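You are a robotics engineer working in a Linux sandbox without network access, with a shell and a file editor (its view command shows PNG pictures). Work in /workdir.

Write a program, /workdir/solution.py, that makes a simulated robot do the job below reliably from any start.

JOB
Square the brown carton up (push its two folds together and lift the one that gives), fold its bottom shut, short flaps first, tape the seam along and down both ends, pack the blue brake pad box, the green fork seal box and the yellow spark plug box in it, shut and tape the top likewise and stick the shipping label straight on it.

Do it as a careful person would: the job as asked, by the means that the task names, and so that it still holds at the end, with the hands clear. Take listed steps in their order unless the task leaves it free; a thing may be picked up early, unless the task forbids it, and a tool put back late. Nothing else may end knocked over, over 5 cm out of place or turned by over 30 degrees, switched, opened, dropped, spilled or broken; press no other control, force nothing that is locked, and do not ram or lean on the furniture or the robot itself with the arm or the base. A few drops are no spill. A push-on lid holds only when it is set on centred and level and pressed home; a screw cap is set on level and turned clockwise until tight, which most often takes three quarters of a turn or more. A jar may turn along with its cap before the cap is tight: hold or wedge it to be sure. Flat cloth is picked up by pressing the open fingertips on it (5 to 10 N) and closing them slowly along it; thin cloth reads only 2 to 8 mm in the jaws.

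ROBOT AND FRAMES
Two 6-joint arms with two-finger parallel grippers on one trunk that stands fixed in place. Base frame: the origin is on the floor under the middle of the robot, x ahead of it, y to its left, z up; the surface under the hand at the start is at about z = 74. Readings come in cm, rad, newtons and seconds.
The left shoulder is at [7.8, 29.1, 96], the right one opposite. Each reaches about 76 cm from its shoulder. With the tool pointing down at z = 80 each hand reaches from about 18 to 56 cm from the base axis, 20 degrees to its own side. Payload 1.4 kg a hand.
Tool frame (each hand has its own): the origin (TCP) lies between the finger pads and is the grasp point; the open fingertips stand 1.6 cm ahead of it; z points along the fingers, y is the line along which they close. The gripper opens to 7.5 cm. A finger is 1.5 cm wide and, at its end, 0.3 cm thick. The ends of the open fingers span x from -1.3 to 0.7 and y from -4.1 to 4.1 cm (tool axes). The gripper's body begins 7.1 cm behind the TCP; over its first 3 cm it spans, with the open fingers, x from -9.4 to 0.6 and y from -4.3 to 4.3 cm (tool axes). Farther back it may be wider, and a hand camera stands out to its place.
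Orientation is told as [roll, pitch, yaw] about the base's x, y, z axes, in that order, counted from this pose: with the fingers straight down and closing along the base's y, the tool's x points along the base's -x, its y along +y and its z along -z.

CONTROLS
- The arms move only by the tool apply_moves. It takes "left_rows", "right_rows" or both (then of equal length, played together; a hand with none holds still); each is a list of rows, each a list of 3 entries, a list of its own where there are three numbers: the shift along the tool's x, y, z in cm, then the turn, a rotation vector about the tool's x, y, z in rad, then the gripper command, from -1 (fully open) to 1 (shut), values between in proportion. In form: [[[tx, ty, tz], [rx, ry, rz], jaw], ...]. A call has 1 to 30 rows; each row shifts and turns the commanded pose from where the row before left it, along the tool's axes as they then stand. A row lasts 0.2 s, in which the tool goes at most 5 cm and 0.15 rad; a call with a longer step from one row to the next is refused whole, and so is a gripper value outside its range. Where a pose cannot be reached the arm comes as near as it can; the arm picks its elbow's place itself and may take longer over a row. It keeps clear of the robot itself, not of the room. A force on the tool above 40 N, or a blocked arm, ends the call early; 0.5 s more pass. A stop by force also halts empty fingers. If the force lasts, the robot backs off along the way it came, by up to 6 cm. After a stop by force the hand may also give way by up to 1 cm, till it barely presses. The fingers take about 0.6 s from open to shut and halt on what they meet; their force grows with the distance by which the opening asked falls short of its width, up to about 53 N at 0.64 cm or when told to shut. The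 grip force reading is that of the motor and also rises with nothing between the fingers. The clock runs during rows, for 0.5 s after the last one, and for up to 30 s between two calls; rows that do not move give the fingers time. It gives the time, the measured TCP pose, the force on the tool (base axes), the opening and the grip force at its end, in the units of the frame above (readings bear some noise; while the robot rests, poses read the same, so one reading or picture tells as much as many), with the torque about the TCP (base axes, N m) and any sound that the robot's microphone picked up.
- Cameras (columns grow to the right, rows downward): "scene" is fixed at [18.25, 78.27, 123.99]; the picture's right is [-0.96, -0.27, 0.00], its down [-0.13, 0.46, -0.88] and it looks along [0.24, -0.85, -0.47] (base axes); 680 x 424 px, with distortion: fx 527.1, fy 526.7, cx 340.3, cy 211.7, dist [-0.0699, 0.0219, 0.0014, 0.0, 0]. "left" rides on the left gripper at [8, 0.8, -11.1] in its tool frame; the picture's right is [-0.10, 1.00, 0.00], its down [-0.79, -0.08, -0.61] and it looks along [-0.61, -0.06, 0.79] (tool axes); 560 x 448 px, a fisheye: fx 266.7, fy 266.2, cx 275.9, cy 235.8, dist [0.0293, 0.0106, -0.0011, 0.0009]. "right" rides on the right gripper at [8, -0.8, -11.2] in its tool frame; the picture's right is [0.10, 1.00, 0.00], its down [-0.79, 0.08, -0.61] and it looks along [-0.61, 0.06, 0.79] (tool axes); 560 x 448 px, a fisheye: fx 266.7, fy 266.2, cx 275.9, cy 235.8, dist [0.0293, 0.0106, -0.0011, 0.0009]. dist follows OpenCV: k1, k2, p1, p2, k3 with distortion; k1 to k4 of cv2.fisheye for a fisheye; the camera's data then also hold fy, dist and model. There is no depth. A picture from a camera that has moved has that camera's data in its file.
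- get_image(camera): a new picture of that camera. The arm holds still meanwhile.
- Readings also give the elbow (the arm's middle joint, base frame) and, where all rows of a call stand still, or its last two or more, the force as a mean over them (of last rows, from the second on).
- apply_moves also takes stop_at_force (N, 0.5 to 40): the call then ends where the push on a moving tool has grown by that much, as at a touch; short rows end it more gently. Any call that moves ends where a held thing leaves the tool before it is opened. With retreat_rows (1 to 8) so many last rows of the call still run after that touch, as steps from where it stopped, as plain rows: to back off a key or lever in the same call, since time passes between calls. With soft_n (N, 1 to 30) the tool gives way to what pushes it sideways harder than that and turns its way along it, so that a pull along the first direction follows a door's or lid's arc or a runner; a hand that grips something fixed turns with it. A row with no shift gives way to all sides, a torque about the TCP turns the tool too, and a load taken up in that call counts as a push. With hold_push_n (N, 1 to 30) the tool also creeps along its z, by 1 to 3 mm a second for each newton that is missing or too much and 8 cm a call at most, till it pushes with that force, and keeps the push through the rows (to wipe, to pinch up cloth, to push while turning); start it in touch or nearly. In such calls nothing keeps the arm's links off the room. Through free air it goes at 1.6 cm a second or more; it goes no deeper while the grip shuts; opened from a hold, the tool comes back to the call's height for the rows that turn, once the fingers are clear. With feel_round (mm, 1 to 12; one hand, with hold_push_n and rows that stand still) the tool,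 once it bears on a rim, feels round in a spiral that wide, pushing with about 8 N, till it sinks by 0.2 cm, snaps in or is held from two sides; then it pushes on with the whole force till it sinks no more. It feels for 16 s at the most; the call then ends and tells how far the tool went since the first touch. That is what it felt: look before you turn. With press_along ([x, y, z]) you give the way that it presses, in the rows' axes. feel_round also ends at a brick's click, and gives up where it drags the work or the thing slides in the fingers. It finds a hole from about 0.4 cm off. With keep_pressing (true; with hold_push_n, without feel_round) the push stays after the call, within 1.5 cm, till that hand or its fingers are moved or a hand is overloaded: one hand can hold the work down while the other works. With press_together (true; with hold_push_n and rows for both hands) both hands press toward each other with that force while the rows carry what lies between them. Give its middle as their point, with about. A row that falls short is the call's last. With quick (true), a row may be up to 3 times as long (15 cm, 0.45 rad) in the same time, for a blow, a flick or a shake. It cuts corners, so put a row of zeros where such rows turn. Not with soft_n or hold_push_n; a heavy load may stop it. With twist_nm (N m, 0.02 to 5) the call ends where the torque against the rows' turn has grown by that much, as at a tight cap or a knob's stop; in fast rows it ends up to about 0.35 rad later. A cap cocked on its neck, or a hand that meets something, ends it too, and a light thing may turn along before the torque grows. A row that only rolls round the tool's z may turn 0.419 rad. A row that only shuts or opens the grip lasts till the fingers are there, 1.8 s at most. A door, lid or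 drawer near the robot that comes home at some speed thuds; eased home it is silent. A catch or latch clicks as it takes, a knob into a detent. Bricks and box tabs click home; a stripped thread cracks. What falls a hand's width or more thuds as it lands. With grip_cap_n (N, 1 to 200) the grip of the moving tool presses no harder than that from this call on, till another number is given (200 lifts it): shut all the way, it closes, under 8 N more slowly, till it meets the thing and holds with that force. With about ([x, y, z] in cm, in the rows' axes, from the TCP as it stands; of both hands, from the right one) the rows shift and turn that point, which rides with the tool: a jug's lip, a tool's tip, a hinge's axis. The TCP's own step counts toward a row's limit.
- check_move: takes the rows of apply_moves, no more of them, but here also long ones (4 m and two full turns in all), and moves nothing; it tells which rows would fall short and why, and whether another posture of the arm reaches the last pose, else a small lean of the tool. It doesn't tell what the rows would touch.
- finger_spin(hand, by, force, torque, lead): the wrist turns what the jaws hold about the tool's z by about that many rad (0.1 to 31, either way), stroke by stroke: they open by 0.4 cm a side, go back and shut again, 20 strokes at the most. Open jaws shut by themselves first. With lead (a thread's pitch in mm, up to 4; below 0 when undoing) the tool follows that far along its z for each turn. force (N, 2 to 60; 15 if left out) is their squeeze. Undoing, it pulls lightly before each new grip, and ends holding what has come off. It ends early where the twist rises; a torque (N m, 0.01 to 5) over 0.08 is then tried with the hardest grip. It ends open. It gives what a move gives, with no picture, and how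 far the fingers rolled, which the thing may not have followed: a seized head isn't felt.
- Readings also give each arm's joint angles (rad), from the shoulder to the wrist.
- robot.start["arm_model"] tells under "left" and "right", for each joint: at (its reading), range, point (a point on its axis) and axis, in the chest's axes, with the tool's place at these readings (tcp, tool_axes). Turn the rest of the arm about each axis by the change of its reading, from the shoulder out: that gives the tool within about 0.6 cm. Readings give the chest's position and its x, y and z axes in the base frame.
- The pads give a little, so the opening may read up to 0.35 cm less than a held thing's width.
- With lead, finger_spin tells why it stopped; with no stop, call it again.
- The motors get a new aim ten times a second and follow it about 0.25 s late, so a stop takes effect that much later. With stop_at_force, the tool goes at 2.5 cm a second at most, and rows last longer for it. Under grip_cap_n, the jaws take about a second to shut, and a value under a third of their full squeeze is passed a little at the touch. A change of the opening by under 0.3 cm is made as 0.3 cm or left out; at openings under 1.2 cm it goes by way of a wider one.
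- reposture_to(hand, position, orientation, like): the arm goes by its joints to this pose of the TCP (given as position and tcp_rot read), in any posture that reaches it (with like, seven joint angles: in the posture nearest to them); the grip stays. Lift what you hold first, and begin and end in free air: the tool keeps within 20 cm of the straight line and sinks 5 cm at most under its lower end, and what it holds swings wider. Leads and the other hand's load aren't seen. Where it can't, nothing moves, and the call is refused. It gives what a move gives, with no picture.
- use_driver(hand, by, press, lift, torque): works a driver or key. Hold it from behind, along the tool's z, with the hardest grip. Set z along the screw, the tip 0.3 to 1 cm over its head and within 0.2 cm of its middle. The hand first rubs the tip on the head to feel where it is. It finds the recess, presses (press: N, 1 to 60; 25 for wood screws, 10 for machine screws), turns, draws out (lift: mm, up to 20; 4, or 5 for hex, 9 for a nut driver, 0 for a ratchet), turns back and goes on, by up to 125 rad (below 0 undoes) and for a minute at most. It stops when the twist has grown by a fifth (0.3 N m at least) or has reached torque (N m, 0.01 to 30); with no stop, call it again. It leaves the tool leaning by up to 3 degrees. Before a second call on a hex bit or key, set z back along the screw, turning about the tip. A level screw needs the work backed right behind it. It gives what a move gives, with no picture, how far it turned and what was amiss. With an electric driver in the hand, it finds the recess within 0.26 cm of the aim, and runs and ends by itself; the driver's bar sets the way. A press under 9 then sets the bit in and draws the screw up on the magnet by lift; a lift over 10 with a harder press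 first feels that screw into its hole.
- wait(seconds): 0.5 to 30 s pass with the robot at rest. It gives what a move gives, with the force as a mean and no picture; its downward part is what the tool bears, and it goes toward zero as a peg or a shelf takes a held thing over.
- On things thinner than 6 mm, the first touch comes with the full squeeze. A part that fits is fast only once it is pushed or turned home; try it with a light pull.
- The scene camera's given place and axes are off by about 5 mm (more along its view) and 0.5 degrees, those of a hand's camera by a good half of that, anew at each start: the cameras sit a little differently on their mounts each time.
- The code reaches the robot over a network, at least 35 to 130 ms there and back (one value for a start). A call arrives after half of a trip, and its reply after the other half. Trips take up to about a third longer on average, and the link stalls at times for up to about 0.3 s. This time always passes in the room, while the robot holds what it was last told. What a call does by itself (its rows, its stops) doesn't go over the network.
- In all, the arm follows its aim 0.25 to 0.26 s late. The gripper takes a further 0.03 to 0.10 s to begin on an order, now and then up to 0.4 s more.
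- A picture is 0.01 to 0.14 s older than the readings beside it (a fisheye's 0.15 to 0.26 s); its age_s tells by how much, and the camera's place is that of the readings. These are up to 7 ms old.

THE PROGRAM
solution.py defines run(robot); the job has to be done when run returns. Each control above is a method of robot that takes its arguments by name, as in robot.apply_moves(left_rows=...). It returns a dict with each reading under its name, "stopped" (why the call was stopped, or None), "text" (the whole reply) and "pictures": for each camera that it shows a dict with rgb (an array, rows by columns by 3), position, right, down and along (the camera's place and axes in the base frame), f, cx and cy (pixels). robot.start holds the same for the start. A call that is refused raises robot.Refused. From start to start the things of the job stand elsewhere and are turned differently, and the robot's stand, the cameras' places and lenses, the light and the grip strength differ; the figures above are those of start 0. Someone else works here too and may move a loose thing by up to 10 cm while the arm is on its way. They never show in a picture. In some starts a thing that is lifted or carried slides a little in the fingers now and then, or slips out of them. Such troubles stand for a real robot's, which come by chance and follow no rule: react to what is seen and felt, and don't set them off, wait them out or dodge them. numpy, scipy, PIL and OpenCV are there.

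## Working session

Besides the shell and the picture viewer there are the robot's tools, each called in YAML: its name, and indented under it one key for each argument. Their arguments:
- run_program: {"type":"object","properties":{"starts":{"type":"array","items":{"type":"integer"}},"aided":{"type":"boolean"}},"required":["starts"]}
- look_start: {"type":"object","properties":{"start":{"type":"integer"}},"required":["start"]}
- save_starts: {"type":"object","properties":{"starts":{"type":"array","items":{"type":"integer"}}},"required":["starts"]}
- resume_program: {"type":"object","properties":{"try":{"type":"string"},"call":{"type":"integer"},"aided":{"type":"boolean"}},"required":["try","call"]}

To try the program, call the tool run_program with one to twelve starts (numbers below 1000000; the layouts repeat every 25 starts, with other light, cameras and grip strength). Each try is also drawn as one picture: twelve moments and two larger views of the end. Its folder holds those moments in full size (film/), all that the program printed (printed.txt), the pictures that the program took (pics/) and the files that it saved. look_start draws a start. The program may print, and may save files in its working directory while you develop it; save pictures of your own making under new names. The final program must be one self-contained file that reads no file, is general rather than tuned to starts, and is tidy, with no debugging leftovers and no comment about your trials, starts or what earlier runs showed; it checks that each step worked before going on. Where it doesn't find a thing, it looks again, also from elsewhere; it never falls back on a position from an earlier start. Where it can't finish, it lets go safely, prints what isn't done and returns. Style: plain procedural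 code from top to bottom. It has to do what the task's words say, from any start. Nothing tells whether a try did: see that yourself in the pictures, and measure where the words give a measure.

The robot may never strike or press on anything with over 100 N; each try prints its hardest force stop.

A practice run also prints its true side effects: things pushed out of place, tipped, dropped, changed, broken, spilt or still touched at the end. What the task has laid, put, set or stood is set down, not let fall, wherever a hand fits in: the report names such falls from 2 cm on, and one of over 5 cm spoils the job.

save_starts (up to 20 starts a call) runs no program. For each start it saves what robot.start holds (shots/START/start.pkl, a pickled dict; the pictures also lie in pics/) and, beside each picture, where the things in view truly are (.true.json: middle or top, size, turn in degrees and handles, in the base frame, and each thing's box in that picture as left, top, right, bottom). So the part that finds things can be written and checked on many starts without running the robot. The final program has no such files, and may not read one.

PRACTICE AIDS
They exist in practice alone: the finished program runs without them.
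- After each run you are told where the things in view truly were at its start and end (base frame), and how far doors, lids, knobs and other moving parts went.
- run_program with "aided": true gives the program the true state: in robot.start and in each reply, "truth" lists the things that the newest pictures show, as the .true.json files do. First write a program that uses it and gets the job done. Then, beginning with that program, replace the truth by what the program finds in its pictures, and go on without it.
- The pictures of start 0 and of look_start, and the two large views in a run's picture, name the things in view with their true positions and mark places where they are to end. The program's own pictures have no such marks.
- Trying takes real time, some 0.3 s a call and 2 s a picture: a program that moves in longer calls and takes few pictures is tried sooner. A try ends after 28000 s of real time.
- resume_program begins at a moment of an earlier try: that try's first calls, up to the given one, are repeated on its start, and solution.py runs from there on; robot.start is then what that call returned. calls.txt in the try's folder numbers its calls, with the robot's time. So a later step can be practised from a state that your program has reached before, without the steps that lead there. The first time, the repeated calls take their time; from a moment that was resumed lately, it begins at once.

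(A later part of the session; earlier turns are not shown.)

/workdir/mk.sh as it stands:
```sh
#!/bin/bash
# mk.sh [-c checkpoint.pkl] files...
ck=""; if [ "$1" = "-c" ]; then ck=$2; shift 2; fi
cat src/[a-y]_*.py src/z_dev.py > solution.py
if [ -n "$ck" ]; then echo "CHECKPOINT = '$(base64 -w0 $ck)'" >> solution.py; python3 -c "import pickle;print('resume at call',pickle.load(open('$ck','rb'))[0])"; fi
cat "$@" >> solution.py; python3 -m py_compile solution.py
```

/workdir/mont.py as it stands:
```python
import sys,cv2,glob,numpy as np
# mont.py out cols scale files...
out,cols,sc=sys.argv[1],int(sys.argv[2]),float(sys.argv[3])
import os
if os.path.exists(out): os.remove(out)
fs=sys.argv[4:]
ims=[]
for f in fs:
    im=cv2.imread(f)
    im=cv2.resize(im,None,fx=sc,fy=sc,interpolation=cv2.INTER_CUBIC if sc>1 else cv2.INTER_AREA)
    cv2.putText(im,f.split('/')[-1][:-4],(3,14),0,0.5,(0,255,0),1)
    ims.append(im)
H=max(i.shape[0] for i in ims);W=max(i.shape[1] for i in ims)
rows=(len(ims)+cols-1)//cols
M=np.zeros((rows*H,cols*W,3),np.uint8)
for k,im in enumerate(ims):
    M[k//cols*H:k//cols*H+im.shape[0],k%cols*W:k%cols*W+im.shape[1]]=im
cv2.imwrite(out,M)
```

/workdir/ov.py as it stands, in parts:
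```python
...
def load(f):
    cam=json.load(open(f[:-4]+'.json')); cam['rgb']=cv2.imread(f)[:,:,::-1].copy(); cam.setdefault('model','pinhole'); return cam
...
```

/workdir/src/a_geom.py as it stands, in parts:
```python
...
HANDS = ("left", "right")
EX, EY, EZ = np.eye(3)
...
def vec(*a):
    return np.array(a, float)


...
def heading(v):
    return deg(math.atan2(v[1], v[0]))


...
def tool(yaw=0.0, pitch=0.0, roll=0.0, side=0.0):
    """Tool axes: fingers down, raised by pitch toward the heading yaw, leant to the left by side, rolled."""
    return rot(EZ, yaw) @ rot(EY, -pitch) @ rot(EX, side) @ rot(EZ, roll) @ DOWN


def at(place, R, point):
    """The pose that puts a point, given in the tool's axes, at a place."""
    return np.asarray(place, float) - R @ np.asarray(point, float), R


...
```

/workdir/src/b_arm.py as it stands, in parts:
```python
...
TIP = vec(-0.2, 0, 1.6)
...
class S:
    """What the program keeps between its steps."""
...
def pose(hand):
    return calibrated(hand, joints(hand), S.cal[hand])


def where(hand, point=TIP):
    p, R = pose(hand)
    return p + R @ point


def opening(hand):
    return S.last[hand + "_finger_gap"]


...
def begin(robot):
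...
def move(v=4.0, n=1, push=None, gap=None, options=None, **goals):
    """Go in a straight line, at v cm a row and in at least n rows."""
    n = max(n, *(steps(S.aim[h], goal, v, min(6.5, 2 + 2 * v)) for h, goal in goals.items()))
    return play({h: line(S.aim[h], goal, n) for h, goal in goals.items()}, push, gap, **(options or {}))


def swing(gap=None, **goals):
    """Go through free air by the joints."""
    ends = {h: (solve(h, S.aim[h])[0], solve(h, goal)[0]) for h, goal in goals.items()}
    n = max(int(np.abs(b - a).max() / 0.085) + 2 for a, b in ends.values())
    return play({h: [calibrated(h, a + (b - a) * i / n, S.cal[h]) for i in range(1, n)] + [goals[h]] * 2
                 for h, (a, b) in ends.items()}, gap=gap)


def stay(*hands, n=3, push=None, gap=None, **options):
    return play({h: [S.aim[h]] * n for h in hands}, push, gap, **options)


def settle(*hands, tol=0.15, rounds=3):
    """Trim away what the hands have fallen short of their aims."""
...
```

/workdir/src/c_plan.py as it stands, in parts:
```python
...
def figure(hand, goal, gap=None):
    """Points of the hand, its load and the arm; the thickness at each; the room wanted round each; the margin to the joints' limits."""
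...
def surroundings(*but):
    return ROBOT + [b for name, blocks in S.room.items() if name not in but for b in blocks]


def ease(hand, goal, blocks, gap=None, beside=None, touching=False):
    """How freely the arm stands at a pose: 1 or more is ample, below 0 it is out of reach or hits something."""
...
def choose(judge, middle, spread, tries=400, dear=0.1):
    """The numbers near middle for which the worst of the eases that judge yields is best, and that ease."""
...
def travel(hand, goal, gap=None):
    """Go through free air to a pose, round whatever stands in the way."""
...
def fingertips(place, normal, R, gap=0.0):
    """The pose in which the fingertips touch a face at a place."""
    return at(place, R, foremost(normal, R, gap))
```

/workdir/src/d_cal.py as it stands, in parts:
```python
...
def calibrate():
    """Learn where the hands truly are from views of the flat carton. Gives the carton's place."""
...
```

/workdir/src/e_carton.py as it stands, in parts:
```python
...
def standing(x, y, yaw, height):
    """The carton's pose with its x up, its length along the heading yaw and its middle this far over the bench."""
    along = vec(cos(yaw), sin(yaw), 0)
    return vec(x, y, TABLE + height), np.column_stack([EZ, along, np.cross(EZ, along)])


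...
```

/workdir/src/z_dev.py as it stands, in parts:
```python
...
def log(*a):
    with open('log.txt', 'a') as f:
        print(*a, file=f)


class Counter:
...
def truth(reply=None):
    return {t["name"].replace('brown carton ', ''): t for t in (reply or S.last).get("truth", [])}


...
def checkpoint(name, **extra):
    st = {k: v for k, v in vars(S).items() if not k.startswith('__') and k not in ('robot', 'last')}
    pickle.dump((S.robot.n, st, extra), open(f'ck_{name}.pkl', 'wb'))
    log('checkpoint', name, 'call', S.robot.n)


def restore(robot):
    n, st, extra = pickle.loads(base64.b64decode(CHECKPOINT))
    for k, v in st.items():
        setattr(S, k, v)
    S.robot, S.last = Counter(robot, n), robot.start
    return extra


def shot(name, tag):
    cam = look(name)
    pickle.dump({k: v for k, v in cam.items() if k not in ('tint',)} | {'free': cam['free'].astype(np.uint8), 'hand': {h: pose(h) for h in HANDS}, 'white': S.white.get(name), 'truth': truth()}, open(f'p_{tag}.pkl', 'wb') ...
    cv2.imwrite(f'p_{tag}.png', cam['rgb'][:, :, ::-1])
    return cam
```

```bash
cd /workdir; cat runs/064_start1/log.txt | cut -c1-230; cd runs/064_start1; python3 ../../mont.py /tmp/m.png 3 0.8 p_a_r.png p_b_r.png p_d_r.png p_a_l.png p_b_l.png p_d_l.png
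```

```text
lift0  #313 L[54.2 12.6 81.8] F[ 1 -1 -3] g0.0 [58.4 12.6 81.9] yaw -90.0 tilt 1 [81.5, 82.4] {} [36.4, -19.6, 86.6]
lift1  #314 L[52.8 12.6 84.2] F[ 2 -1 -3] g0.0 [56.8 12.6 83.1] yaw -90.0 tilt 19 [81.5, 84.7] {} [36.4, -19.6, 86.6]
lift2  #315 L[51.4 12.5 87.4] F[ 2 -1 -2] g0.0 [55.1 12.5 85.8] yaw -90.0 tilt 26 [83.6, 87.9] {} [36.4, -19.6, 86.6]
lift3  #316 L[51.3 12.5 91.3] F[ 0 -1 -2] g0.0 [55.1 12.5 89.7] yaw -90.0 tilt 25 [87.6, 91.8] {} [36.4, -19.6, 86.6]
lift4  #317 L[51.4 12.4 97.6] F[-1  0 -1] g0.0 [55.3 12.4 96. ] yaw -90.0 tilt 24 [94.0, 98.1] {} [36.4, -19.6, 86.6]
target [ 40.59 -17.98  91.9 ]
over   #321 L[ 39.7 -15.8 100.9] F[ 0 -1 -2] g0.0 [ 40.7 -19.2  98.7] yaw -156.0 tilt 35 [95.7, 101.6] {} [36.4, -19.6, 86.6]
checkpoint lab3 call 324
h6.0   #325 L[ 39.8 -15.9  98.1] F[ 0 -1  1] g0.0 [ 40.8 -19.2  95.7] yaw -156.0 tilt 35 [92.7, 98.7] {} [36.4, -19.6, 86.6]
h5.0   #326 L[ 39.4 -15.3  97. ] F[ 0 -1  1] g0.0 [ 40.5 -18.7  94.7] yaw -156.0 tilt 33 [91.9, 97.6] {} [36.4, -19.6, 86.6]
h4.0   #327 L[ 39.2 -14.9  96. ] F[0 0 3] g0.0 [ 40.4 -18.5  94.2] yaw -156.0 tilt 27 [91.8, 96.6] {} [36.4, -19.6, 86.6]
h3.0   #328 L[ 39.1 -14.5  95. ] F[0 0 2] g0.0 [ 40.3 -18.3  93.7] yaw -156.0 tilt 21 [91.8, 95.6] {} [36.4, -19.6, 86.6]
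h2.0   #329 L[ 38.9 -14.3  94. ] F[ 0 -1  1] g0.0 [ 40.2 -18.2  93.2] yaw -156.0 tilt 14 [91.8, 94.6] {} [36.4, -19.6, 86.6]
h1.0   #330 L[ 38.9 -14.3  92.9] F[0 0 3] g0.0 [ 40.2 -18.2  92.7] yaw -156.0 tilt 3 [91.8, 93.5] {} [36.4, -19.6, 86.6]
h0.5   #331 L[ 38.9 -14.2  92.6] F[ 0 -1  1] g0.0 [ 40.2 -18.2  92.5] yaw -157.0 tilt 1 [91.8, 93.2] {} [36.4, -19.6, 86.6]
checkpoint lab4 call 334
open   #335 L[ 38.9 -14.3  92.8] F[0 0 2] g1.2 [ 40.2 -18.1  92.3] yaw -157.0 tilt 3 [91.8, 92.7] {} [36.4, -19.6, 86.6]
b0.7   #337 L[ 38.6 -13.6  93.1] F[ 1 -4 -2] g1.2 [ 39.8 -17.5  92.5] yaw -157.0 tilt 7 [91.8, 93.1] {} [35.9, -18.9, 86.6]
b1.5   #338 L[ 38.2 -12.8  93.1] F[ 2 -3 -2] g1.2 [ 39.2 -16.8  92.5] yaw -159.0 tilt 8 [91.8, 93.2] {} [35.3, -18.1, 86.6]
b3.0   #339 L[ 37.7 -11.4  93.3] F[ 2 -3 -1] g1.2 [ 38.4 -15.5  92.6] yaw -162.0 tilt 9 [91.9, 93.4] {} [34.4, -16.5, 86.6]
b5.0   #340 L[36.8 -9.5 93.8] F[ 1 -4 -2] g1.2 [ 37.1 -13.8  92.8] yaw -167.0 tilt 13 [91.9, 93.8] {} [33.0, -14.5, 86.6]
```

View /tmp/m.png

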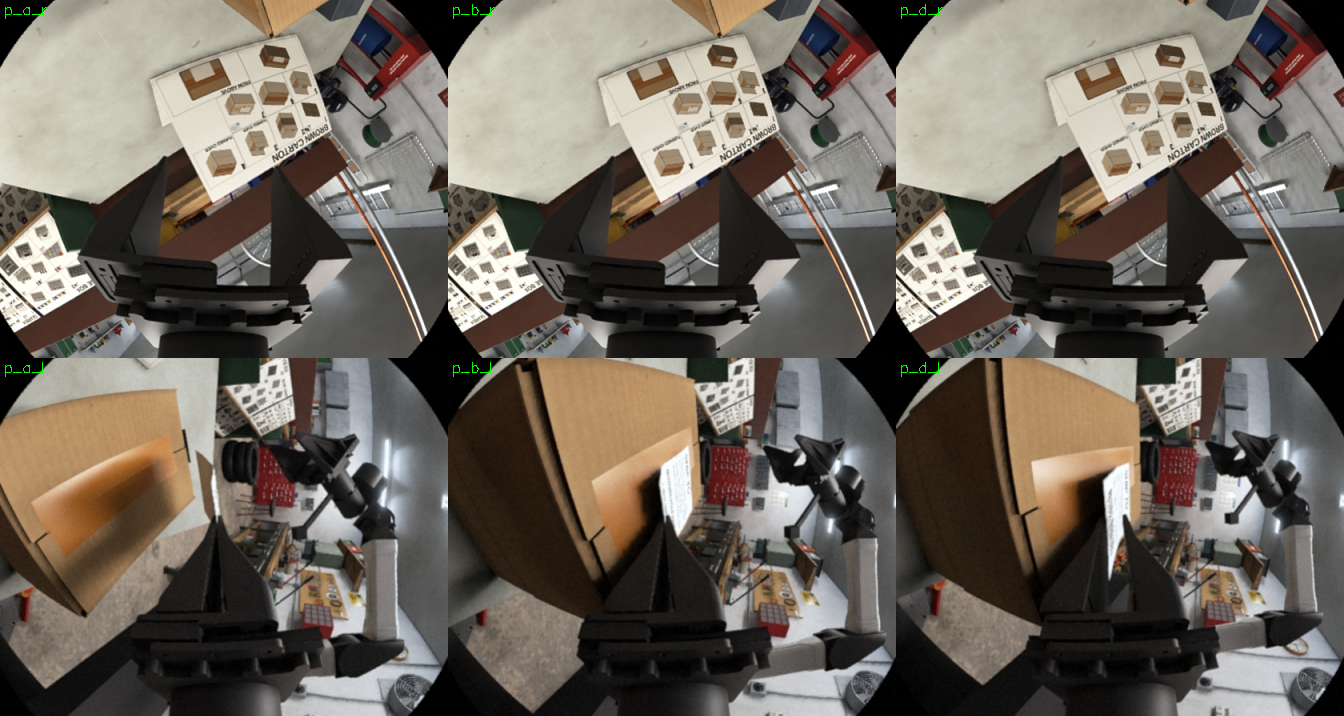

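```bash
cd /workdir; cp runs/064_start1/ck_lab4.pkl .; cat > dev/e31.py <<'E'

def lab(tag, hands=HANDS):
    log(f'{tag:7s}#{S.robot.n}', *[f"{h[0].upper()}{where(h).round(1)} F{np.round(S.last[h + '_contact_force']).astype(int)} g{opening(h):.1f}" for h in hands],
        *[f"{np.array(t['centre']) - (0.2, 0.5, 0)} yaw {t['yaw']} tilt {t['tilt']} {t['foot_top_z']} { {k: v for k, v in t.items() if k not in ('name', 'centre', 'yaw', 'tilt', 'foot_top_z', 'box', 'size')} }" for k, t in truth().items() if k == 'shipping label'], truth().get('brown carton', {}).get('centre'))

def run(robot):
    restore(robot)
    place = standing(43.15, -16.84, 114, 12.6)
    along, far = place[1][:, 1], np.cross(place[1][:, 1], EZ)
    top = place[0] + 5.3 * EZ - 2.8 * far
    def pose_at(high, back, pitch=70):
        return at(top + along * (5.7 - 1.4 + back) + high * EZ, tool(heading(-along), pitch, -90), TIP)
    beside = figure('left', S.aim['left'])
    def press_at(x, a, high=0.0):
        return fingertips(top + a * along + high * EZ, EZ, tool(heading(along), x[0], x[1], x[2]), 3.0)
    x, e = choose(lambda x: (ease('right', press_at(x, a), surroundings(), 3.0, beside, True) for a in (-4.5, -1)), (20, 0, 0), (15, 20, 10)); log(x, e)
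    travel('right', press_at(x, -4, 3), 3.0); settle('right')
    S.push['right'] = (np.zeros(3), TIP)
    move(v=0.5, right=press_at(x, -4), push=dict(right=-8 * EZ)); lab('p1')
    move(v=0.5, right=press_at(x, -4, 1), push=dict(right=0 * EZ))
    move(v=1, right=press_at(x, -1, 1.5))
    move(v=0.5, right=press_at(x, -1), push=dict(right=-14 * EZ)); lab('p2'); shot('right', 'a_r')
    checkpoint('lab5')
    stay('left', gap=dict(left=1.2)); lab('open'); 
    for back in (0.7, 1.5, 2.2, 3, 4, 5):
        move(v=0.3, left=pose_at(0.7, back)); lab('b%.1f' % back)
        if back in (1.5, 3, 5): shot('right', 'b%d_r' % back); shot('left', 'b%d_l' % back)
    checkpoint('lab6')
E
./mk.sh -c ck_lab4.pkl dev/f.py dev/e31.py; python3 dry.py 1; cat /tmp/dry/log.txt | head -2
```

```text
resume at call 334
1 dry ok 13 calls 21 s
[18.5   0.02 -2.91] 1.0
p1     #337 L[ 38.9 -14.2  92.4] F[ 0 -1  0] g7.5 R[ 42.8 -20.6  92.2] F[0 0 0] g3.0 [59.7 12.5 81.5] yaw -90.0 tilt 0 [81.4, 81.6] {} [48.0, -12.0, 74.2]
```

resume_program:
  try: "064_start1"
  call: 334
  aided: true

```text
start 1: the program ran to its end; ended at 731 s after 22 calls; force stops 0; side effects: pc gun on the floor; pc label is still touched; picture: runs/065_start1/film.png
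truly, at the start (base frame, cm): brown carton middle [48.0, -12.0, 74.2], turned -90.0 degrees; blue brake pad box middle [46.6, 25.2, 75.8], turned -9.0 degrees; brown carton inside top [43.5, -12.0, 81.8], turned -90.0 degrees; green fork seal box middle [43.9, 10.5, 75.7], turned -10.0 degrees; yellow spark plug box middle [45.8, 17.7, 75.7], turned -8.0 degrees; shipping label middle [59.9, 13.0, 81.5], turned -90.0 degrees; brown carton left bottom flap middle [39.5, -8.5, 74.8], turned to 0.0 degrees (shut 90.0, open 0.0); brown carton front bottom flap middle [39.1, -12.0, 74.2], turned to 0.0 degrees (shut 90.0, open 0.0); brown carton left wall middle [48.0, -8.5, 74.8], turned to 2.0 degrees (shut 90.0, open 0.0); brown carton back bottom flap middle [39.1, -27.0, 75.1], turned to 0.0 degrees (shut 90.0, open 0.0); brown carton right bottom flap middle [39.5, -30.5, 74.4], turned to -0.0 degrees (shut 90.0, open 0.0); brown carton back wall middle [48.0, -27.0, 75.1], turned to 178.0 degrees (shut 90.0, open 0.0); brown carton left top flap middle [56.5, -8.5, 74.8], turned to 0.0 degrees (shut 90.0, open 0.0); brown carton front top flap middle [56.9, -12.0, 74.2], turned to 0.0 degrees (shut 90.0, open 0.0); brown carton right wall middle [48.0, -30.5, 74.4], turned to 2.0 degrees (shut 90.0, open 0.0); brown carton back top flap middle [56.9, -27.0, 75.1], turned to 0.0 degrees (shut 90.0, open 0.0)
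truly, at the end (base frame, cm): brown carton middle [36.3, -19.5, 86.6], turned -66.0 degrees; blue brake pad box middle [46.6, 25.2, 75.8], turned -9.0 degrees; brown carton inside top [43.4, -16.5, 91.1], turned -66.0 degrees; green fork seal box middle [43.9, 10.5, 75.7], turned -10.0 degrees; yellow spark plug box middle [45.8, 17.7, 75.7], turned -8.0 degrees; shipping label middle [40.3, -17.6, 92.0], turned -157.0 degrees; brown carton front bottom flap middle [39.8, -18.0, 91.7], turned to 90.5 degrees (shut 90.0, open 0.0); brown carton left bottom flap middle [40.5, -9.5, 91.2], turned to 91.7 degrees (shut 90.0, open 0.0); brown carton back bottom flap middle [46.8, -14.6, 91.7], turned to 90.2 degrees (shut 90.0, open 0.0); brown carton left wall middle [38.9, -6.0, 86.6], turned to 91.2 degrees (shut 90.0, open 0.0); brown carton right bottom flap middle [46.2, -23.1, 91.0], turned to 94.7 degrees (shut 90.0, open 0.0); brown carton back wall middle [50.3, -13.1, 86.6], turned to 88.8 degrees (shut 90.0, open 0.0); brown carton right wall middle [47.8, -26.6, 86.6], turned to 91.2 degrees (shut 90.0, open 0.0); brown carton left top flap middle [38.9, -6.1, 78.1], turned to 1.4 degrees (shut 90.0, open 0.0); brown carton front top flap middle [36.4, -19.5, 77.8], turned to 1.0 degrees (shut 90.0, open 0.0); brown carton right top flap middle [47.8, -26.6, 78.1], turned to -0.0 degrees (shut 90.0, open 0.0)
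truly, parts that move: brown carton left bottom flap turns from 90 (shut) to 0 (open) degrees: 0 at the start, 0 to 92.4 on the way, 91.7 at the end; brown carton front bottom flap turns from 90 (shut) to 0 (open) degrees: 0 at the start, 0 to 90.5 on the way, 90.5 at the end; brown carton left wall turns from 90 (shut) to 0 (open) degrees: 2 at the start, 2 to 91.2 on the way, 91.2 at the end; brown carton back bottom flap turns from 90 (shut) to 0 (open) degrees: 0 at the start, 0 to 90.4 on the way, 90.2 at the end; brown carton right bottom flap turns from 90 (shut) to 0 (open) degrees: -0 at the start, -0 to 94.8 on the way, 94.7 at the end; brown carton back wall turns from 90 (shut) to 0 (open) degrees: 178 at the start, 88.8 to 178 on the way, 88.8 at the end; brown carton left top flap turns from 90 (shut) to 0 (open) degrees: 0 at the start, 0 to 1.5 on the way, 1.4 at the end; brown carton front top flap turns from 90 (shut) to 0 (open) degrees: 0 at the start, 0 to 1 on the way, 1 at the end
```

```bash
cd /workdir; cat runs/065_start1/log.txt | cut -c1-230; cd runs/065_start1; python3 ../../mont.py /tmp/m.png 3 0.8 p_b1_r.png p_b3_r.png p_b5_r.png p_b1_l.png p_b3_l.png p_b5_l.png
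```

```text
[18.5   0.02 -2.91] 1.0
p1     #339 L[ 38.9 -14.2  92.6] F[ 1 -1  2] g0.0 R[ 42.2 -20.6  92.1] F[0 1 7] g3.1 [ 40.2 -18.2  92.5] yaw -157.0 tilt 0 [91.9, 93.2] {} [36.4, -19.5, 86.6]
p2     #342 L[ 38.9 -14.2  92.6] F[ 1 -3  0] g0.0 R[ 40.8 -18.   92.2] F[ 2  0 17] g3.1 [ 40.2 -18.1  92.5] yaw -157.0 tilt 0 [91.8, 93.2] {} [36.4, -19.5, 86.6]
checkpoint lab5 call 343
open   #344 L[ 38.9 -14.2  92.5] F[-1 -1  2] g1.1 R[ 40.8 -18.   92.1] F[ 2 -1 17] g3.1 [ 40.1 -18.1  92.2] yaw -157.0 tilt 0 [91.8, 92.6] {} [36.3, -19.5, 86.6]
b0.7   #345 L[ 38.5 -13.6  92.8] F[ 1 -3 -1] g1.1 R[ 40.8 -18.   92.1] F[ 2  0 16] g3.1 [ 40.1 -18.1  92.3] yaw -157.0 tilt 0 [91.8, 92.7] {} [36.3, -19.5, 86.6]
b1.5   #346 L[ 38.2 -12.8  92.5] F[ 2 -3 -1] g1.1 R[ 40.8 -18.   92.1] F[ 2  0 17] g3.1 [ 40.1 -18.1  92.1] yaw -157.0 tilt 0 [91.8, 92.4] {} [36.3, -19.5, 86.6]
b2.2   #349 L[ 37.9 -12.1  92.5] F[ 1 -2 -1] g1.1 R[ 40.8 -18.   92.1] F[ 2 -1 17] g3.1 [ 40.1 -18.1  92.1] yaw -157.0 tilt 0 [91.8, 92.4] {} [36.3, -19.5, 86.6]
b3.0   #350 L[ 37.7 -11.4  92.4] F[ 1 -3 -1] g1.1 R[ 40.8 -18.   92.1] F[ 2  0 17] g3.1 [ 40.1 -18.1  92.1] yaw -157.0 tilt 0 [91.8, 92.3] {} [36.3, -19.5, 86.6]
b4.0   #353 L[ 37.2 -10.4  92.5] F[ 1 -3 -1] g1.1 R[ 40.8 -18.   92.1] F[ 1  0 17] g3.1 [ 40.1 -18.1  92.1] yaw -157.0 tilt 0 [91.8, 92.3] {} [36.3, -19.5, 86.6]
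b5.0   #354 L[36.9 -9.6 92.4] F[ 2 -3 -1] g1.1 R[ 40.8 -18.   92.1] F[ 1  0 17] g3.1 [ 40.1 -18.1  92. ] yaw -157.0 tilt 0 [91.8, 92.3] {} [36.3, -19.5, 86.6]
checkpoint lab6 call 356
```

View /tmp/m.png

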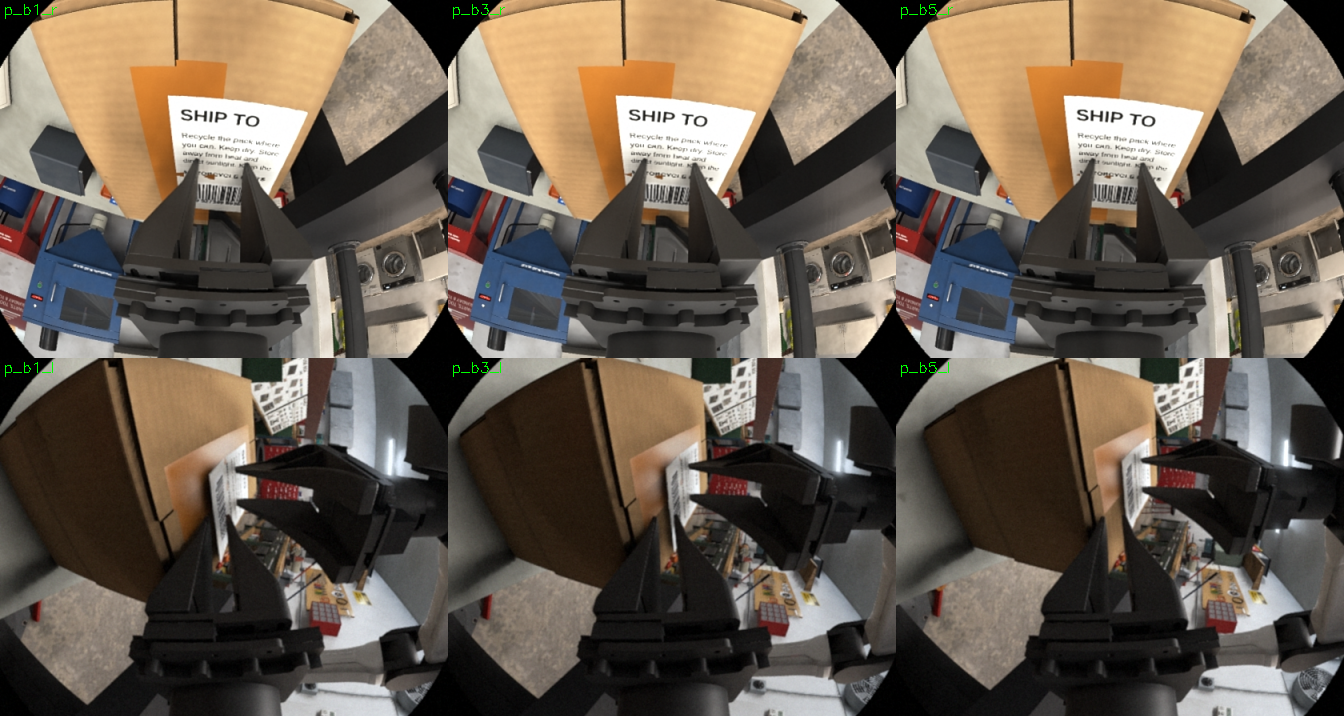

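```bash
cd /workdir; cat dev/e8.py; echo ------; cat dev/e12.py; echo ------; cat dev/e15.py; echo -----; cat dev/e26.py; cat runs/036_start1/log.txt | cut -c1-200
```

```text
def run(robot):
    flat = restore(robot)['flat']
    Rc = rot(EZ, flat[2])
    W = lambda x, y, z: vec(*flat[:2], TABLE) + Rc @ vec(x, y, z)
    g, x = 1.3, -2
    RL, PL = Rc @ tool(0, 15, 0, -30), vec(0.6, -0.3, 1.6)
    RR, PR = Rc @ tool(0, 8, 0, 30), vec(0.6, g / 2 + 0.3, 1.6)
    zl, zr = 0.6 * sin(28), (0.6 + g) * sin(30)
    A = lambda y, z=zl: at(W(x, y, z), RL, PL)
    swing(left=A(12, 12), right=at(W(x, -27, 12), RR, PR), gap=dict(left=0, right=g))
    move(v=2, left=A(12, 2), right=at(W(x, -27, 2.5), RR, PR)); settle(*HANDS)
    move(v=0.4, left=A(12), right=at(W(x, -27, zr), RR, PR), push=dict(left=(0, 0, -4), right=(0, 0, -2.5)))
    move(v=0.3, left=A(11.2), right=at(W(x, -26.1, zr), RR, PR), push=dict(left=(0, -5, -4), right=(0, 5, -2.5))); th('in')
    move(n=4, left=A(11.2), right=at(W(x, -26.1, zr + 0.2), RR, PR), push=dict(left=(0, -14, -5), right=(0, 14, 0.4))); th('F')
    arc = lambda a: at(W(x, -11.1 - 15 * cos(a), zr - 0.52 + 15 * sin(a)), RR, PR)
    def force(a, F):
        return F * Rc @ unit(vec(0, 22 + 15 * cos(a), -15 * sin(a))) - 0.5 * EZ
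    move(n=5, left=A(11.2), right=arc(8), push=dict(left=(0, -20, -5), right=(0, 20, 0.6))); th('a8')
    a0 = 8
    for a, F in ((18, 18), (32, 13), (48, 9), (62, 6)):
        f = force(a, F)
        play(dict(left=[A(11.2)], right=[arc(t) for t in np.linspace(a0, a, 7)[1:]]), push=dict(left=(0, -f[1], -5), right=f)); th('a%d' % a); a0 = a
    g = 3.0
    def nest(a, r=15.2, dy=0):
        return at(W(-1, dy - 11.0 - r * cos(a), 0.5 + r * sin(a)), Rc @ rot(EX, min(50, 90 - a / 2)) @ tool(0, 28), vec(0.0, 0, 1.6 - g / 2 / math.tan(rad(a / 2))))
    move(n=8, right=nest(65), gap=dict(right=g), push=dict(right=(0, 3, -3))); th('nest')
    play(dict(left=[A(11.2 - 13 * t) for t in np.linspace(0, 1, 14)[1:]], right=[nest(65 + 10 * t, dy=-13 * t) for t in np.linspace(0, 1, 14)[1:]]), push=dict(left=(0, -8, -2), right=(0, 1, -4))); th('slid')
    flat[:2] = vec(*truth()['brown carton']['centre'][:2]) + (-0.2, -0.5)
    def sweep(a0, a1, F):
        n = int(abs(a1 - a0) / 3) + 1
        play(dict(right=[nest(a) for a in np.linspace(a0, a1, n + 1)[1:]]), push=dict(right=(0, F * cos(a1) + 2 * sin(a1), -F * sin(a1) + 2 * cos(a1)))); th('a%d' % a1, ['right'])
    sweep(75, 78, 10)
    p, R = S.aim['left']
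    move(n=3, left=(p + vec(0, 2, 3), R), push=dict(left=(0, 0, 0)))
    move(left=(p + vec(-4, 25, 22), R)); th('left')
    checkpoint('a90', flat=flat)
    sweep(78, 95, 10)
    sweep(95, 125, 8); sweep(125, 138, 5); sweep(138, 146, 5)
    b = 146
    play(dict(right=[nest(t, 15.2 + 0.06 * (b - t)) for t in np.linspace(b, b - 60, 20)]), push=dict(right=(0, 0, 0))); th('back', ['right'])
    move(right=nest(b - 60, 25)); th('free', ['right'])
    checkpoint('sq', flat=flat)
------

def run(robot):
    restore(robot); room1()
    pl = lying(49.1, -12.1, -1, 88); shape = (88, (0,) * 4, (0,) * 4)
    S.room['carton'] = panels(pl, *shape)
    end = (vec(42, -17, TABLE + 12.6), rot(EZ, 20) @ rot(EY, 90))
    tip_over(pl, end, shape)
    for h in HANDS: travel(h, PARK[h], OPEN)
    checkpoint('stand')
    for c in S.cal: shot(c, c)
    th('end')
------

def pinch(hand, place, shape, flap):
    """Take an upright flap by its upper edge, near the hand's own end."""
    blocks = panels(place, *shape)
    c, A, _ = blocks[3 * flap + 2]
    along = A[:, 1] * np.sign(A[:, 1] @ (c - vec(6, 30 * side_of(hand), 0)) if abs(A[1, 1]) < 0.5 else -side_of(hand) * A[1, 1])
    def pose_at(x, up=0.0):
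        R = tool(heading(along) + 180 * x[2], x[0])
        return c + EZ * (FLAP / 2 - 1.5 + up) + along * x[1], R
    rest = surroundings("carton") + [b for i, b in enumerate(blocks) if i != 3 * flap + 2]
    def judge(x):
        yield (9.5 - abs(x[1])) / 2
        yield (-x[1] - 2) / 2
        for up in (0, 4):
            yield ease(hand, pose_at((x[0], x[1], 0), up), rest, 3.0, touching=True)
    x, e = choose(judge, (30, -6), (25, 3))
    log('pinch', hand, x, e)
    x = (*x, 0)
    travel(hand, pose_at(x, 4), 3.0)
    settle(hand)
    move(v=1, **{hand: pose_at(x)})
    settle(hand)
    stay(hand, n=6, gap={hand: 0}, grip_cap_n=25); th('pinch')
    return pose_at(x, 4)


def fold_one(hand, place, shape, flap, held, limit, seconds, force):
    square, lower, upper = shape
    toward = np.sign((panels(place, *shape)[3 * held][0] - place[0]) @ panels(place, *shape)[3 * flap][1][:, 1])

    def blocks(angle):
        now = square + (88 - square) * min(1, angle / 30)
        return panels(shifted(place, (held - 1) * WIDE / 2 * (cos(now) - cos(square)) * place[1][:, 1]), now, lower, [angle if k == flap else a for k, a in enumerate(upper)])

    def face(angle, aside=0.0):
        c, A, _ = blocks(max(angle, 0))[3 * flap + 2]
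        return c + A @ vec(np.interp(angle, (30, 70, 120), (6.0, 6.5, 5.5)) - FLAP / 2, aside, -BOARD / 2 + min(angle, 0) / 10), -A[:, 2]

    def pose_at(hand, x, angle):
        return fingertips(*face(angle, np.interp(angle, (70, 110), (4.5 * toward, np.clip(x[3], -2, 2)))), leaning(x))

    fixed = surroundings("carton")
    route = plan("fold the flap", pose_at, (limit, 135, 105, 70, 35, -18), lambda a: fixed + blocks(max(a, 0)),
                 {hand: outward(hand, place[0], 25, 0)}, (20, 20, 35, 2), 0, -0.6)
    travel(hand, route(hand, -18), 0)
    S.push[hand] = (np.zeros(3), TIP)
    settle(hand); th('ready')
    def go(a, b, f):
        n = int(abs(b - a) / 4.5) + 2
        play({hand: [route(hand, t) for t in np.linspace(a, b, n)[1:]]}, {hand: -f * face(b)[1]}); th('a%d' % b, [hand])
    def hold(s):
        S.last = S.robot.wait(seconds=s); th('held%d' % s, [hand])
    go(-18, 30, 2); go(30, 135, 3); go(135, 50, 0); hold(5)
    go(50, 135, 3); go(135, 50, 0)
    go(50, 135, 3); hold(8); go(135, 50, 0)
    go(50, 135, 3); hold(30); go(135, 50, 0); hold(30)
    go(50, 150, 4); hold(8); go(150, 50, 0)
    go(50, limit, 5); hold(8); go(limit, 50, 0); hold(30)


def run(robot):
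    restore(robot)
    pl = standing(41.6, -16.7, 112.7, 12.6); shape = (97, (0,) * 4, (0,) * 4)
    S.room['carton'] = panels(pl, *shape)
    out = pinch('left', pl, shape, 2)
    fold_one('right', pl, shape, 3, 2, 165, 8, 3.0)
    shape = (90, (0,) * 4, (0, 0, 0, 90)); S.room['carton'] = panels(pl, *shape)
    travel('right', PARK['right'], OPEN)
    stay('left', gap=dict(left=3)); move(left=out)
    travel('left', PARK['left'], OPEN); th('end')
    checkpoint('short1')
    shot('scene', 'a')
-----

def run(robot):
    restore(robot)
    pl = standing(42.04, -14.64, 108.3, 12.6); shape = (89, (0,) * 4, (90,) * 4)
    S.room['carton'] = panels(pl, *shape)
    d = pl[1][:, 1]
    END = LONG / 2 + BOARD + ROLLER
    g = lambda *a: taping(pl, *a)
    def rp(tag):
        p = where('right', intool(WORK_GRIP, 0, 0, 0)) - pl[0]
        log(tag, 'along %.1f high %.1f aside %.1f' % (p @ d, p[2] - 5.3 - ROLLER, p @ pl[1][:, 2]), np.round(S.last['right_contact_force']))
    def go(tag, *a, f=0 * EZ, v=0.5, n=3):
        move(v=v, n=n, right=g(*a), push=dict(right=f)); rp(tag)
    go('press', -END, -5.5, 0, f=5 * d)
    go('up', -END, -1.2, 0, f=5 * d)
    go('off', -END - 0.5, -1.2, 0)
    go('over', -END - 0.5, ROLLER + 0.6, 0)
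    go('over', -10.3, ROLLER + 0.6, 0); settle('right'); rp('s')
    go('down', -10.3, ROLLER, 0, f=-5 * EZ); shot('scene', 'a')
    a = -10.3
    for hop in (3, 3.5, 4, 4.6):
        go('up', a, ROLLER + 0.7, 0)
        a += hop
        go('hop', a, ROLLER + 0.7, 0); settle('right')
        go('down', a, ROLLER, 0, f=-5 * EZ)
        if a > -4 and S.gap['left'] < 5:
            shot('scene', 'b')
            stay('left', push=dict(left=0 * EZ))
            move(v=1, left=shifted(S.aim['left'], 4 * EZ + 4 * d)); th('let go')
            travel('left', (vec(44, 10, 103), tool(-65, 35)), OPEN)
    shot('scene', 'c')
    go('away', a, ROLLER + 9, 0, v=2)
    move(v=2, right=g(10, ROLLER + 1, 10, 1.5))
    go('down', 10, ROLLER, 10, 1.5, f=-5 * EZ)
    go('back', 3, ROLLER, 10, 1.5, f=-5 * EZ)
    go('away', 3, ROLLER + 9, 0, v=2); shot('scene', 'd')
    move(v=2, right=g(-3, ROLLER + 1, 0, -5))
    go('down', -3, ROLLER, 0, -5, f=-5 * EZ)
    go('aside', 4, ROLLER, 0, -5, f=-5 * EZ)
    go('away', 4, ROLLER + 9, 0, v=2); shot('scene', 'e')
in     #74 [48.1, -11.1, 74.2] -90.0 0 lw=2 L[46.4 -0.8 74.1] e[-0.2  0.2 -0.2] F[-4  9  7] g0.0 R[ 46.5 -38.4  74.5] e[ 0.   1.  -0.1] F[ 3 -4 -1] g1.3
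F      #75 [48.1, -11.1, 74.2] -90.0 0 lw=2 L[46.4 -0.7 74. ] e[-0.2  0.3 -0.3] F[-3 17  7] g0.0 R[ 46.3 -38.4  74.5] e[-0.2  1.  -0.3] F[  1 -13  -3] g1.2
a8     #76 [48.1, -11.1, 74.2] -90.0 0 lw=12 L[46.4 -0.7 74. ] e[-0.2  0.3 -0.4] F[-4 24  6] g0.0 R[ 46.  -38.1  76.8] e[-0.6  1.2  0.7] F[  1 -19   0] g1.2
a18    #77 [48.0, -11.1, 74.2] -90.0 0 lw=20 L[46.4 -0.7 74. ] e[-0.2  0.4 -0.3] F[-5 20  7] g0.0 R[ 45.9 -37.5  78.9] e[-0.6  1.2  0.2] F[  0 -16   1] g1.2
a32    #78 [48.0, -11.2, 74.2] -90.0 0 lw=37 L[46.4 -0.8 74. ] e[-0.2  0.3 -0.3] F[-3 16  7] g0.0 R[ 45.9 -35.5  82.7] e[-0.6  1.7  0.7] F[  4 -12   4] g1.2
a48    #79 [48.0, -11.3, 74.2] -91.0 0 lw=53 L[46.4 -0.8 74.1] e[-0.2  0.2 -0.3] F[-4 12  8] g0.0 R[ 46.  -32.7  85.6] e[-0.6  1.8  0.4] F[ 3 -8  4] g1.3
a62    #80 [48.0, -11.3, 74.2] -91.0 0 lw=66 L[46.4 -0.9 74.1] e[-0.2  0.2 -0.2] F[-3  9  7] g0.0 R[ 46.  -29.9  87.4] e[-0.5  1.6  0.1] F[ 3 -5  3] g1.3
nest   #81 [48.3, -11.3, 74.3] -89.0 0 lw=75 L[46.4 -0.8 74.1] e[-0.2  0.2 -0.2] F[-3  8 10] g0.0 R[ 47.6 -28.1  87.6] e[-0.4  0.4  0.6] F[ 1 -2  2] g3.1
   !! 82 stopped in row 5 (left hand): the force on the tool passed its limit at 40 N (the readings are from after the stop); the commanded pose is now the measured one stops so far: 1, the hardest at
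slid   #82 [48.7, -13.2, 74.3] -88.0 0 lw=69 L[46.6 -2.7 74.1] e[0. 0. 0.] F[ 2 -1  1] g0.0 R[ 48.2 -31.6  87.1] e[ 0. -0.  0.] F[ 2 -4  1] g3.1
   !! 83  stops so far: 1, the hardest at 40 N
a78    #83 [48.8, -13.3, 74.2] -88.0 0 lw=93 R[ 48.2 -25.6  88.2] e[-0.3  1.1 -0.1] F[ 4 -5  8] g3.1
   !! 84  stops so far: 1, the hardest at 40 N
   !! 85  stops so far: 1, the hardest at 40 N
left   #85 [48.8, -13.3, 74.2] -88.0 0 lw=94 L[43.4 22.6 96.3] e[0.9 0.3 0.2] F[ 1  0 -1] g0.0 R[ 48.1 -25.2  88.2] e[-0.3  1.5 -0.1] F[ 4 -2  8] g3.1
checkpoint a90 call 85
   !! 86  stops so far: 1, the hardest at 40 N
a95    #86 [48.8, -13.3, 74.3] -88.0 1 fb=1 lw=109 R[ 47.7 -21.7  87.9] e[-0.6  0.9 -0.9] F[4 0 6] g3.1
   !! 87  stops so far: 1, the hardest at 40 N
a125   #87 [47.7, -14.4, 74.2] -90.0 0 fb=1 lw=135 R[ 46.7 -16.9  84.8] e[-1.4 -1.2 -1.7] F[-4 -4  9] g3.1
   !! 88  stops so far: 1, the hardest at 40 N
a138   #88 [49.2, -11.7, 74.2] -89.0 0 fb=1 lw=135 R[ 48.2 -14.3  84.8] e[ 0.2 -1.   0.5] F[-5 -5 11] g3.1
   !! 89  stops so far: 1, the hardest at 40 N
a146   #89 [49.7, -11.4, 74.2] -90.0 0 fb=1 bt=-1 lw=135 R[ 48.6 -13.8  84.9] e[ 0.7 -1.8  2.2] F[-9 -9 18] g3.1
   !! 90  stops so far: 1, the hardest at 40 N
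back   #90 [49.3, -11.6, 74.2] -91.0 0 fb=1 bt=-1 lw=88 R[ 48.3 -24.7  92.2] e[-0.1  0.3 -0.1] F[-3  1  0] g3.1
   !! 91  stops so far: 1, the hardest at 40 N
free   #91 [49.3, -11.6, 74.2] -91.0 0 fb=1 bt=-1 lw=88 R[ 48.9 -25.   99.3] e[0.5 0.4 0.8] F[ 0  0 -1] g3.1
checkpoint sq call 91
```

```bash
cd /workdir; cat > lay2.py <<'E'
import json,numpy as np,pickle
def things(k):
    T={}
    for c in ('scene','left','right'):
        for t in json.load(open(f'/workdir/shots/{k}/pics/000_{c}.true.json'))['things']: T[t['name']]=t
    return T
if __name__=='__main__':
    names=set()
    for k in range(25):
        T=things(k); names|=set(T)
        c=T.get('brown carton'); 
        f=lambda n:('%5.1f %5.1f %4d'%(*T[n]['centre'][:2],T[n]['yaw']) if n in T else ' '*16)
        g=[n for n in T if 'gun' in n]
        print('%2d'%k,f('brown carton'),'|',f(g[0]) if g else ' '*16,'|',f('orange spares tray'),'|',f('shipping label'),'|',f('carton leaflet'),'|',f('blue brake pad box'),f('green fork seal box'),f('yellow spark plug box'))
    print([n for n in names if 'carton ' not in n])
E
python3 lay2.py; ls shots; grep -n "def room1" -A8 -r dev | head -12
```

```text
 0  43.0  -7.0  -90 |                  |  38.8  21.5  -80 |  54.8  21.4  -84 |                  |  37.5  28.9   10  39.8  14.1    9  39.2  21.6   11
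 1  48.0 -12.0  -90 |                  |                  |  59.9  13.0  -90 |                  |  46.6  25.2   -9  43.9  10.5  -10  45.8  17.7   -8
 2  52.4 -21.5  -89 |                  |  46.6   4.3  -81 |  63.3  -2.6  -87 |                  |  45.4  11.7    9  47.5  -3.1    8  47.0   4.3   11
 3  53.0 -15.5  -90 |                  |  48.6  14.6   94 |  64.0  10.8 -106 |                  |  49.1   7.1 -176  48.4  22.0 -177  48.2  14.6 -175
 4  53.0 -22.0  -90 |                  |  46.8  11.4  177 |  64.4  -3.4  -88 |                  |  54.3  11.0  -93  39.4  12.0  -94  46.8  11.0  -91
 5                  |                  |  37.4   3.3  -95 |  54.1  -2.1 -100 |                  |  38.1  10.8   -5  36.4  -4.0   -6  37.8   3.3   -4
 6  53.0 -27.0  -90 |                  |                  |  63.3  -4.3  -91 |                  |  49.1   8.9  -16  44.8  -5.4  -17  47.4   1.6  -14
 7  53.0 -17.0  -90 |                  |  46.4  19.1  -84 |  63.1   6.1 -107 |                  |  45.7  26.5    6  46.9  11.7    5  46.8  19.1    7
 8  47.2 -21.6  -90 |                  |  40.9   8.9  101 |  57.1   6.7  -79 |                  |  42.3   1.6 -169  39.8  16.3 -170  40.5   8.8 -168
 9  48.0 -12.0  -90 |                  |  42.1  15.5  -87 |  58.4  17.4  -93 |                  |  41.7  22.9    3  42.2   8.1    2  42.5  15.5    4
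10  47.6 -22.4  -90 |                  |  40.7   5.2  -87 |  58.3   1.6  -75 |                  |  40.3  12.7    3  40.8  -2.2    2  41.1   5.3    4
11  43.0 -22.0  -90 |                  |                  |  52.9   3.3 -112 |                  |  34.9  12.7    5  35.9  -2.1    4  35.9   5.3    6
12  48.0  -7.0  -90 |                  |                  |  55.1  20.9  -91 |                  |  42.0  28.5    0  41.7  13.6   -1  42.4  21.0    1
13  48.0 -17.0  -90 |                  |                  |  58.4  10.0  -92 |                  |  43.3  20.0   -3  42.2   5.1   -4  43.3  12.5   -2
14  52.3 -20.9  -93 |                  |  50.0  13.6  -97 |  65.0   8.0  -86 |                  |  51.0  21.0   -7  48.8   6.3   -8  50.4  13.5   -6
15                  |                  |  45.9  17.0  -98 |  62.2  11.2 -109 |                  |  47.0  24.5   -8  44.6   9.7   -9  46.3  17.0   -7
16  47.7 -10.6  -92 |                  |                  |  59.9  14.9  -90 |                  |  39.5  24.0   -2  38.8   9.1   -3  39.7  16.5    0
17  48.0 -27.0  -90 |                  |  42.6  11.2 -180 |  57.9  -7.0  -89 |                  |  50.1  11.2  -90  35.2  11.5  -91  42.6  10.8  -89
18  48.0  -7.0  -90 |                  |  40.9  22.2  -90 |  58.4  14.0 -103 |                  |  40.9  29.7    0  40.6  14.8   -1  41.3  22.2    1
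19  47.2 -20.9  -91 |                  |                  |  58.6   1.4  -78 |                  |  44.1   4.5 -174  42.8  19.4 -175  42.9  11.9 -172
20  48.0 -12.0  -90 |                  |  40.5  23.3   92 |  56.3  10.3  -92 |                  |  40.8  15.8 -178  40.5  30.7 -179  40.1  23.3 -177
21  52.8 -16.2  -89 |                  |                  |  65.0   7.5  -90 |                  |  39.2  14.4   93  54.1  14.8   92  46.7  15.1   94
22  48.0 -17.0  -90 |                  |  42.0  16.2  114 |  59.6  12.7  -91 |                  |  45.0   9.4 -156  39.2  23.1 -157  41.6  16.0 -155
23  48.0  -7.0  -90 |                  |  43.5  23.7   80 |  59.8  17.1  -87 |                  |  42.2  16.3  170  45.1  31.0  169  43.1  23.8  171
24  43.0 -12.0  -90 |                  |  34.8  13.7  -86 |  54.3  16.4  -62 |                  |  34.2  21.2    4  35.0   6.3    3  35.2  13.7    5
['green fork seal box', 'yellow spark plug box', 'brown carton', 'blue brake pad box', 'shipping label', 'orange spares tray', 'label feeder']
0
1
10
11
12
13
14
15
16
17
18
19
2
20
21
22
23
24
3
4
5
6
7
8
9
dev/room1.py:2:def room1():
dev/room1.py-3-    B = lambda c, yaw, size: (vec(*c) + (-0.2, -0.5, 0), rot(EZ, yaw), vec(*size) / 2)
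dev/room1.py-4-    S.room.update(table=[block((30, 100), (-80, 40), (60, TABLE))], card=[block((72, 90), (-45, 20), (74, 97))],
dev/room1.py-5-                  tray=[B((45.4, 17.8, 75.6), -99, (24, 16, 3.2))], feeder=[B((62.5, 13, 77.7), -90, (12, 14, 7.5))], gun=[B((53.5, -53.1, 76.9), -22, (30.7, 12.5, 5.8))])
dev/room1.py-6-    for h in HANDS: S.held.setdefault(h, np.zeros((0, 3)))
```

```bash
cd /workdir; cat >> src/z_dev.py <<'E'


def keep(cam, tag):
    pickle.dump({k: v for k, v in cam.items() if k not in ('tint',)} | {'free': cam['free'].astype(np.uint8), 'hand': {h: pose(h) for h in HANDS}, 'white': S.white.get(cam['name']), 'truth': truth(), 'cal': dict(S.cal)}, open(f'p_{tag}.pkl', 'wb'))
    cv2.imwrite(f'p_{tag}.png', cam['rgb'][:, :, ::-1])
E
cat > dev/e32.py <<'E'

def run(robot):
    begin(Counter(robot))
    flat = calibrate()
    checkpoint('cal', flat=flat)
    for n in S.cal: shot(n, 'park_' + n)
    x, y = flat[:2]
    swing(right=(vec(x - 14, y - 42, 100), tool(-35, 15)), left=(vec(x - 12, y + 30, 101), tool(-10, 15))); stay(*HANDS)
    shot('left', 'a_left'); shot('right', 'a_right')
    swing(right=(vec(x - 8, y - 28, 100), tool(-20, 20, 0, -25)), left=(vec(x - 4, y + 30, 98), tool(-15, 30, 0, 0))); stay(*HANDS)
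    shot('left', 'b_left'); shot('right', 'b_right')
    log(flat, truth().get('brown carton', {}).get('centre'))
E
./mk.sh dev/e32.py; python3 dry.py 6 14 18 24
```

```text
REACH right ((array([-0.86,  1.04,  0.24,  1.62,  1.52, -0.25]), -0.34140848589398304), (array([ 39., -69., 100.]), array([[-0.79,  0.57,  0.21],
       [ 0.55,  0.82, -0.15],
       [-0.26,  0.  , -0.97]])))
6 FAIL Trouble("a place is out of the right hand's reach") [(1021, 'swing(right=(vec(x - 14, y - 42, 100), tool(-35, 15)), left=(vec(x - 12, y + 30, 101), tool(-10, 15))); stay(*HANDS)'), (370, 'return play({h: [calibrated(h, a + (b - a) * i / n, S.cal[h]) for i in range(1, n)] + [goals[h]] * 2'), (306, 'raise Trouble(f"a place is out of the {hand} hand\'s reach")')]
14 dry ok 5 calls 12 s
18 dry ok 5 calls 10 s
24 dry ok 5 calls 11 s
```

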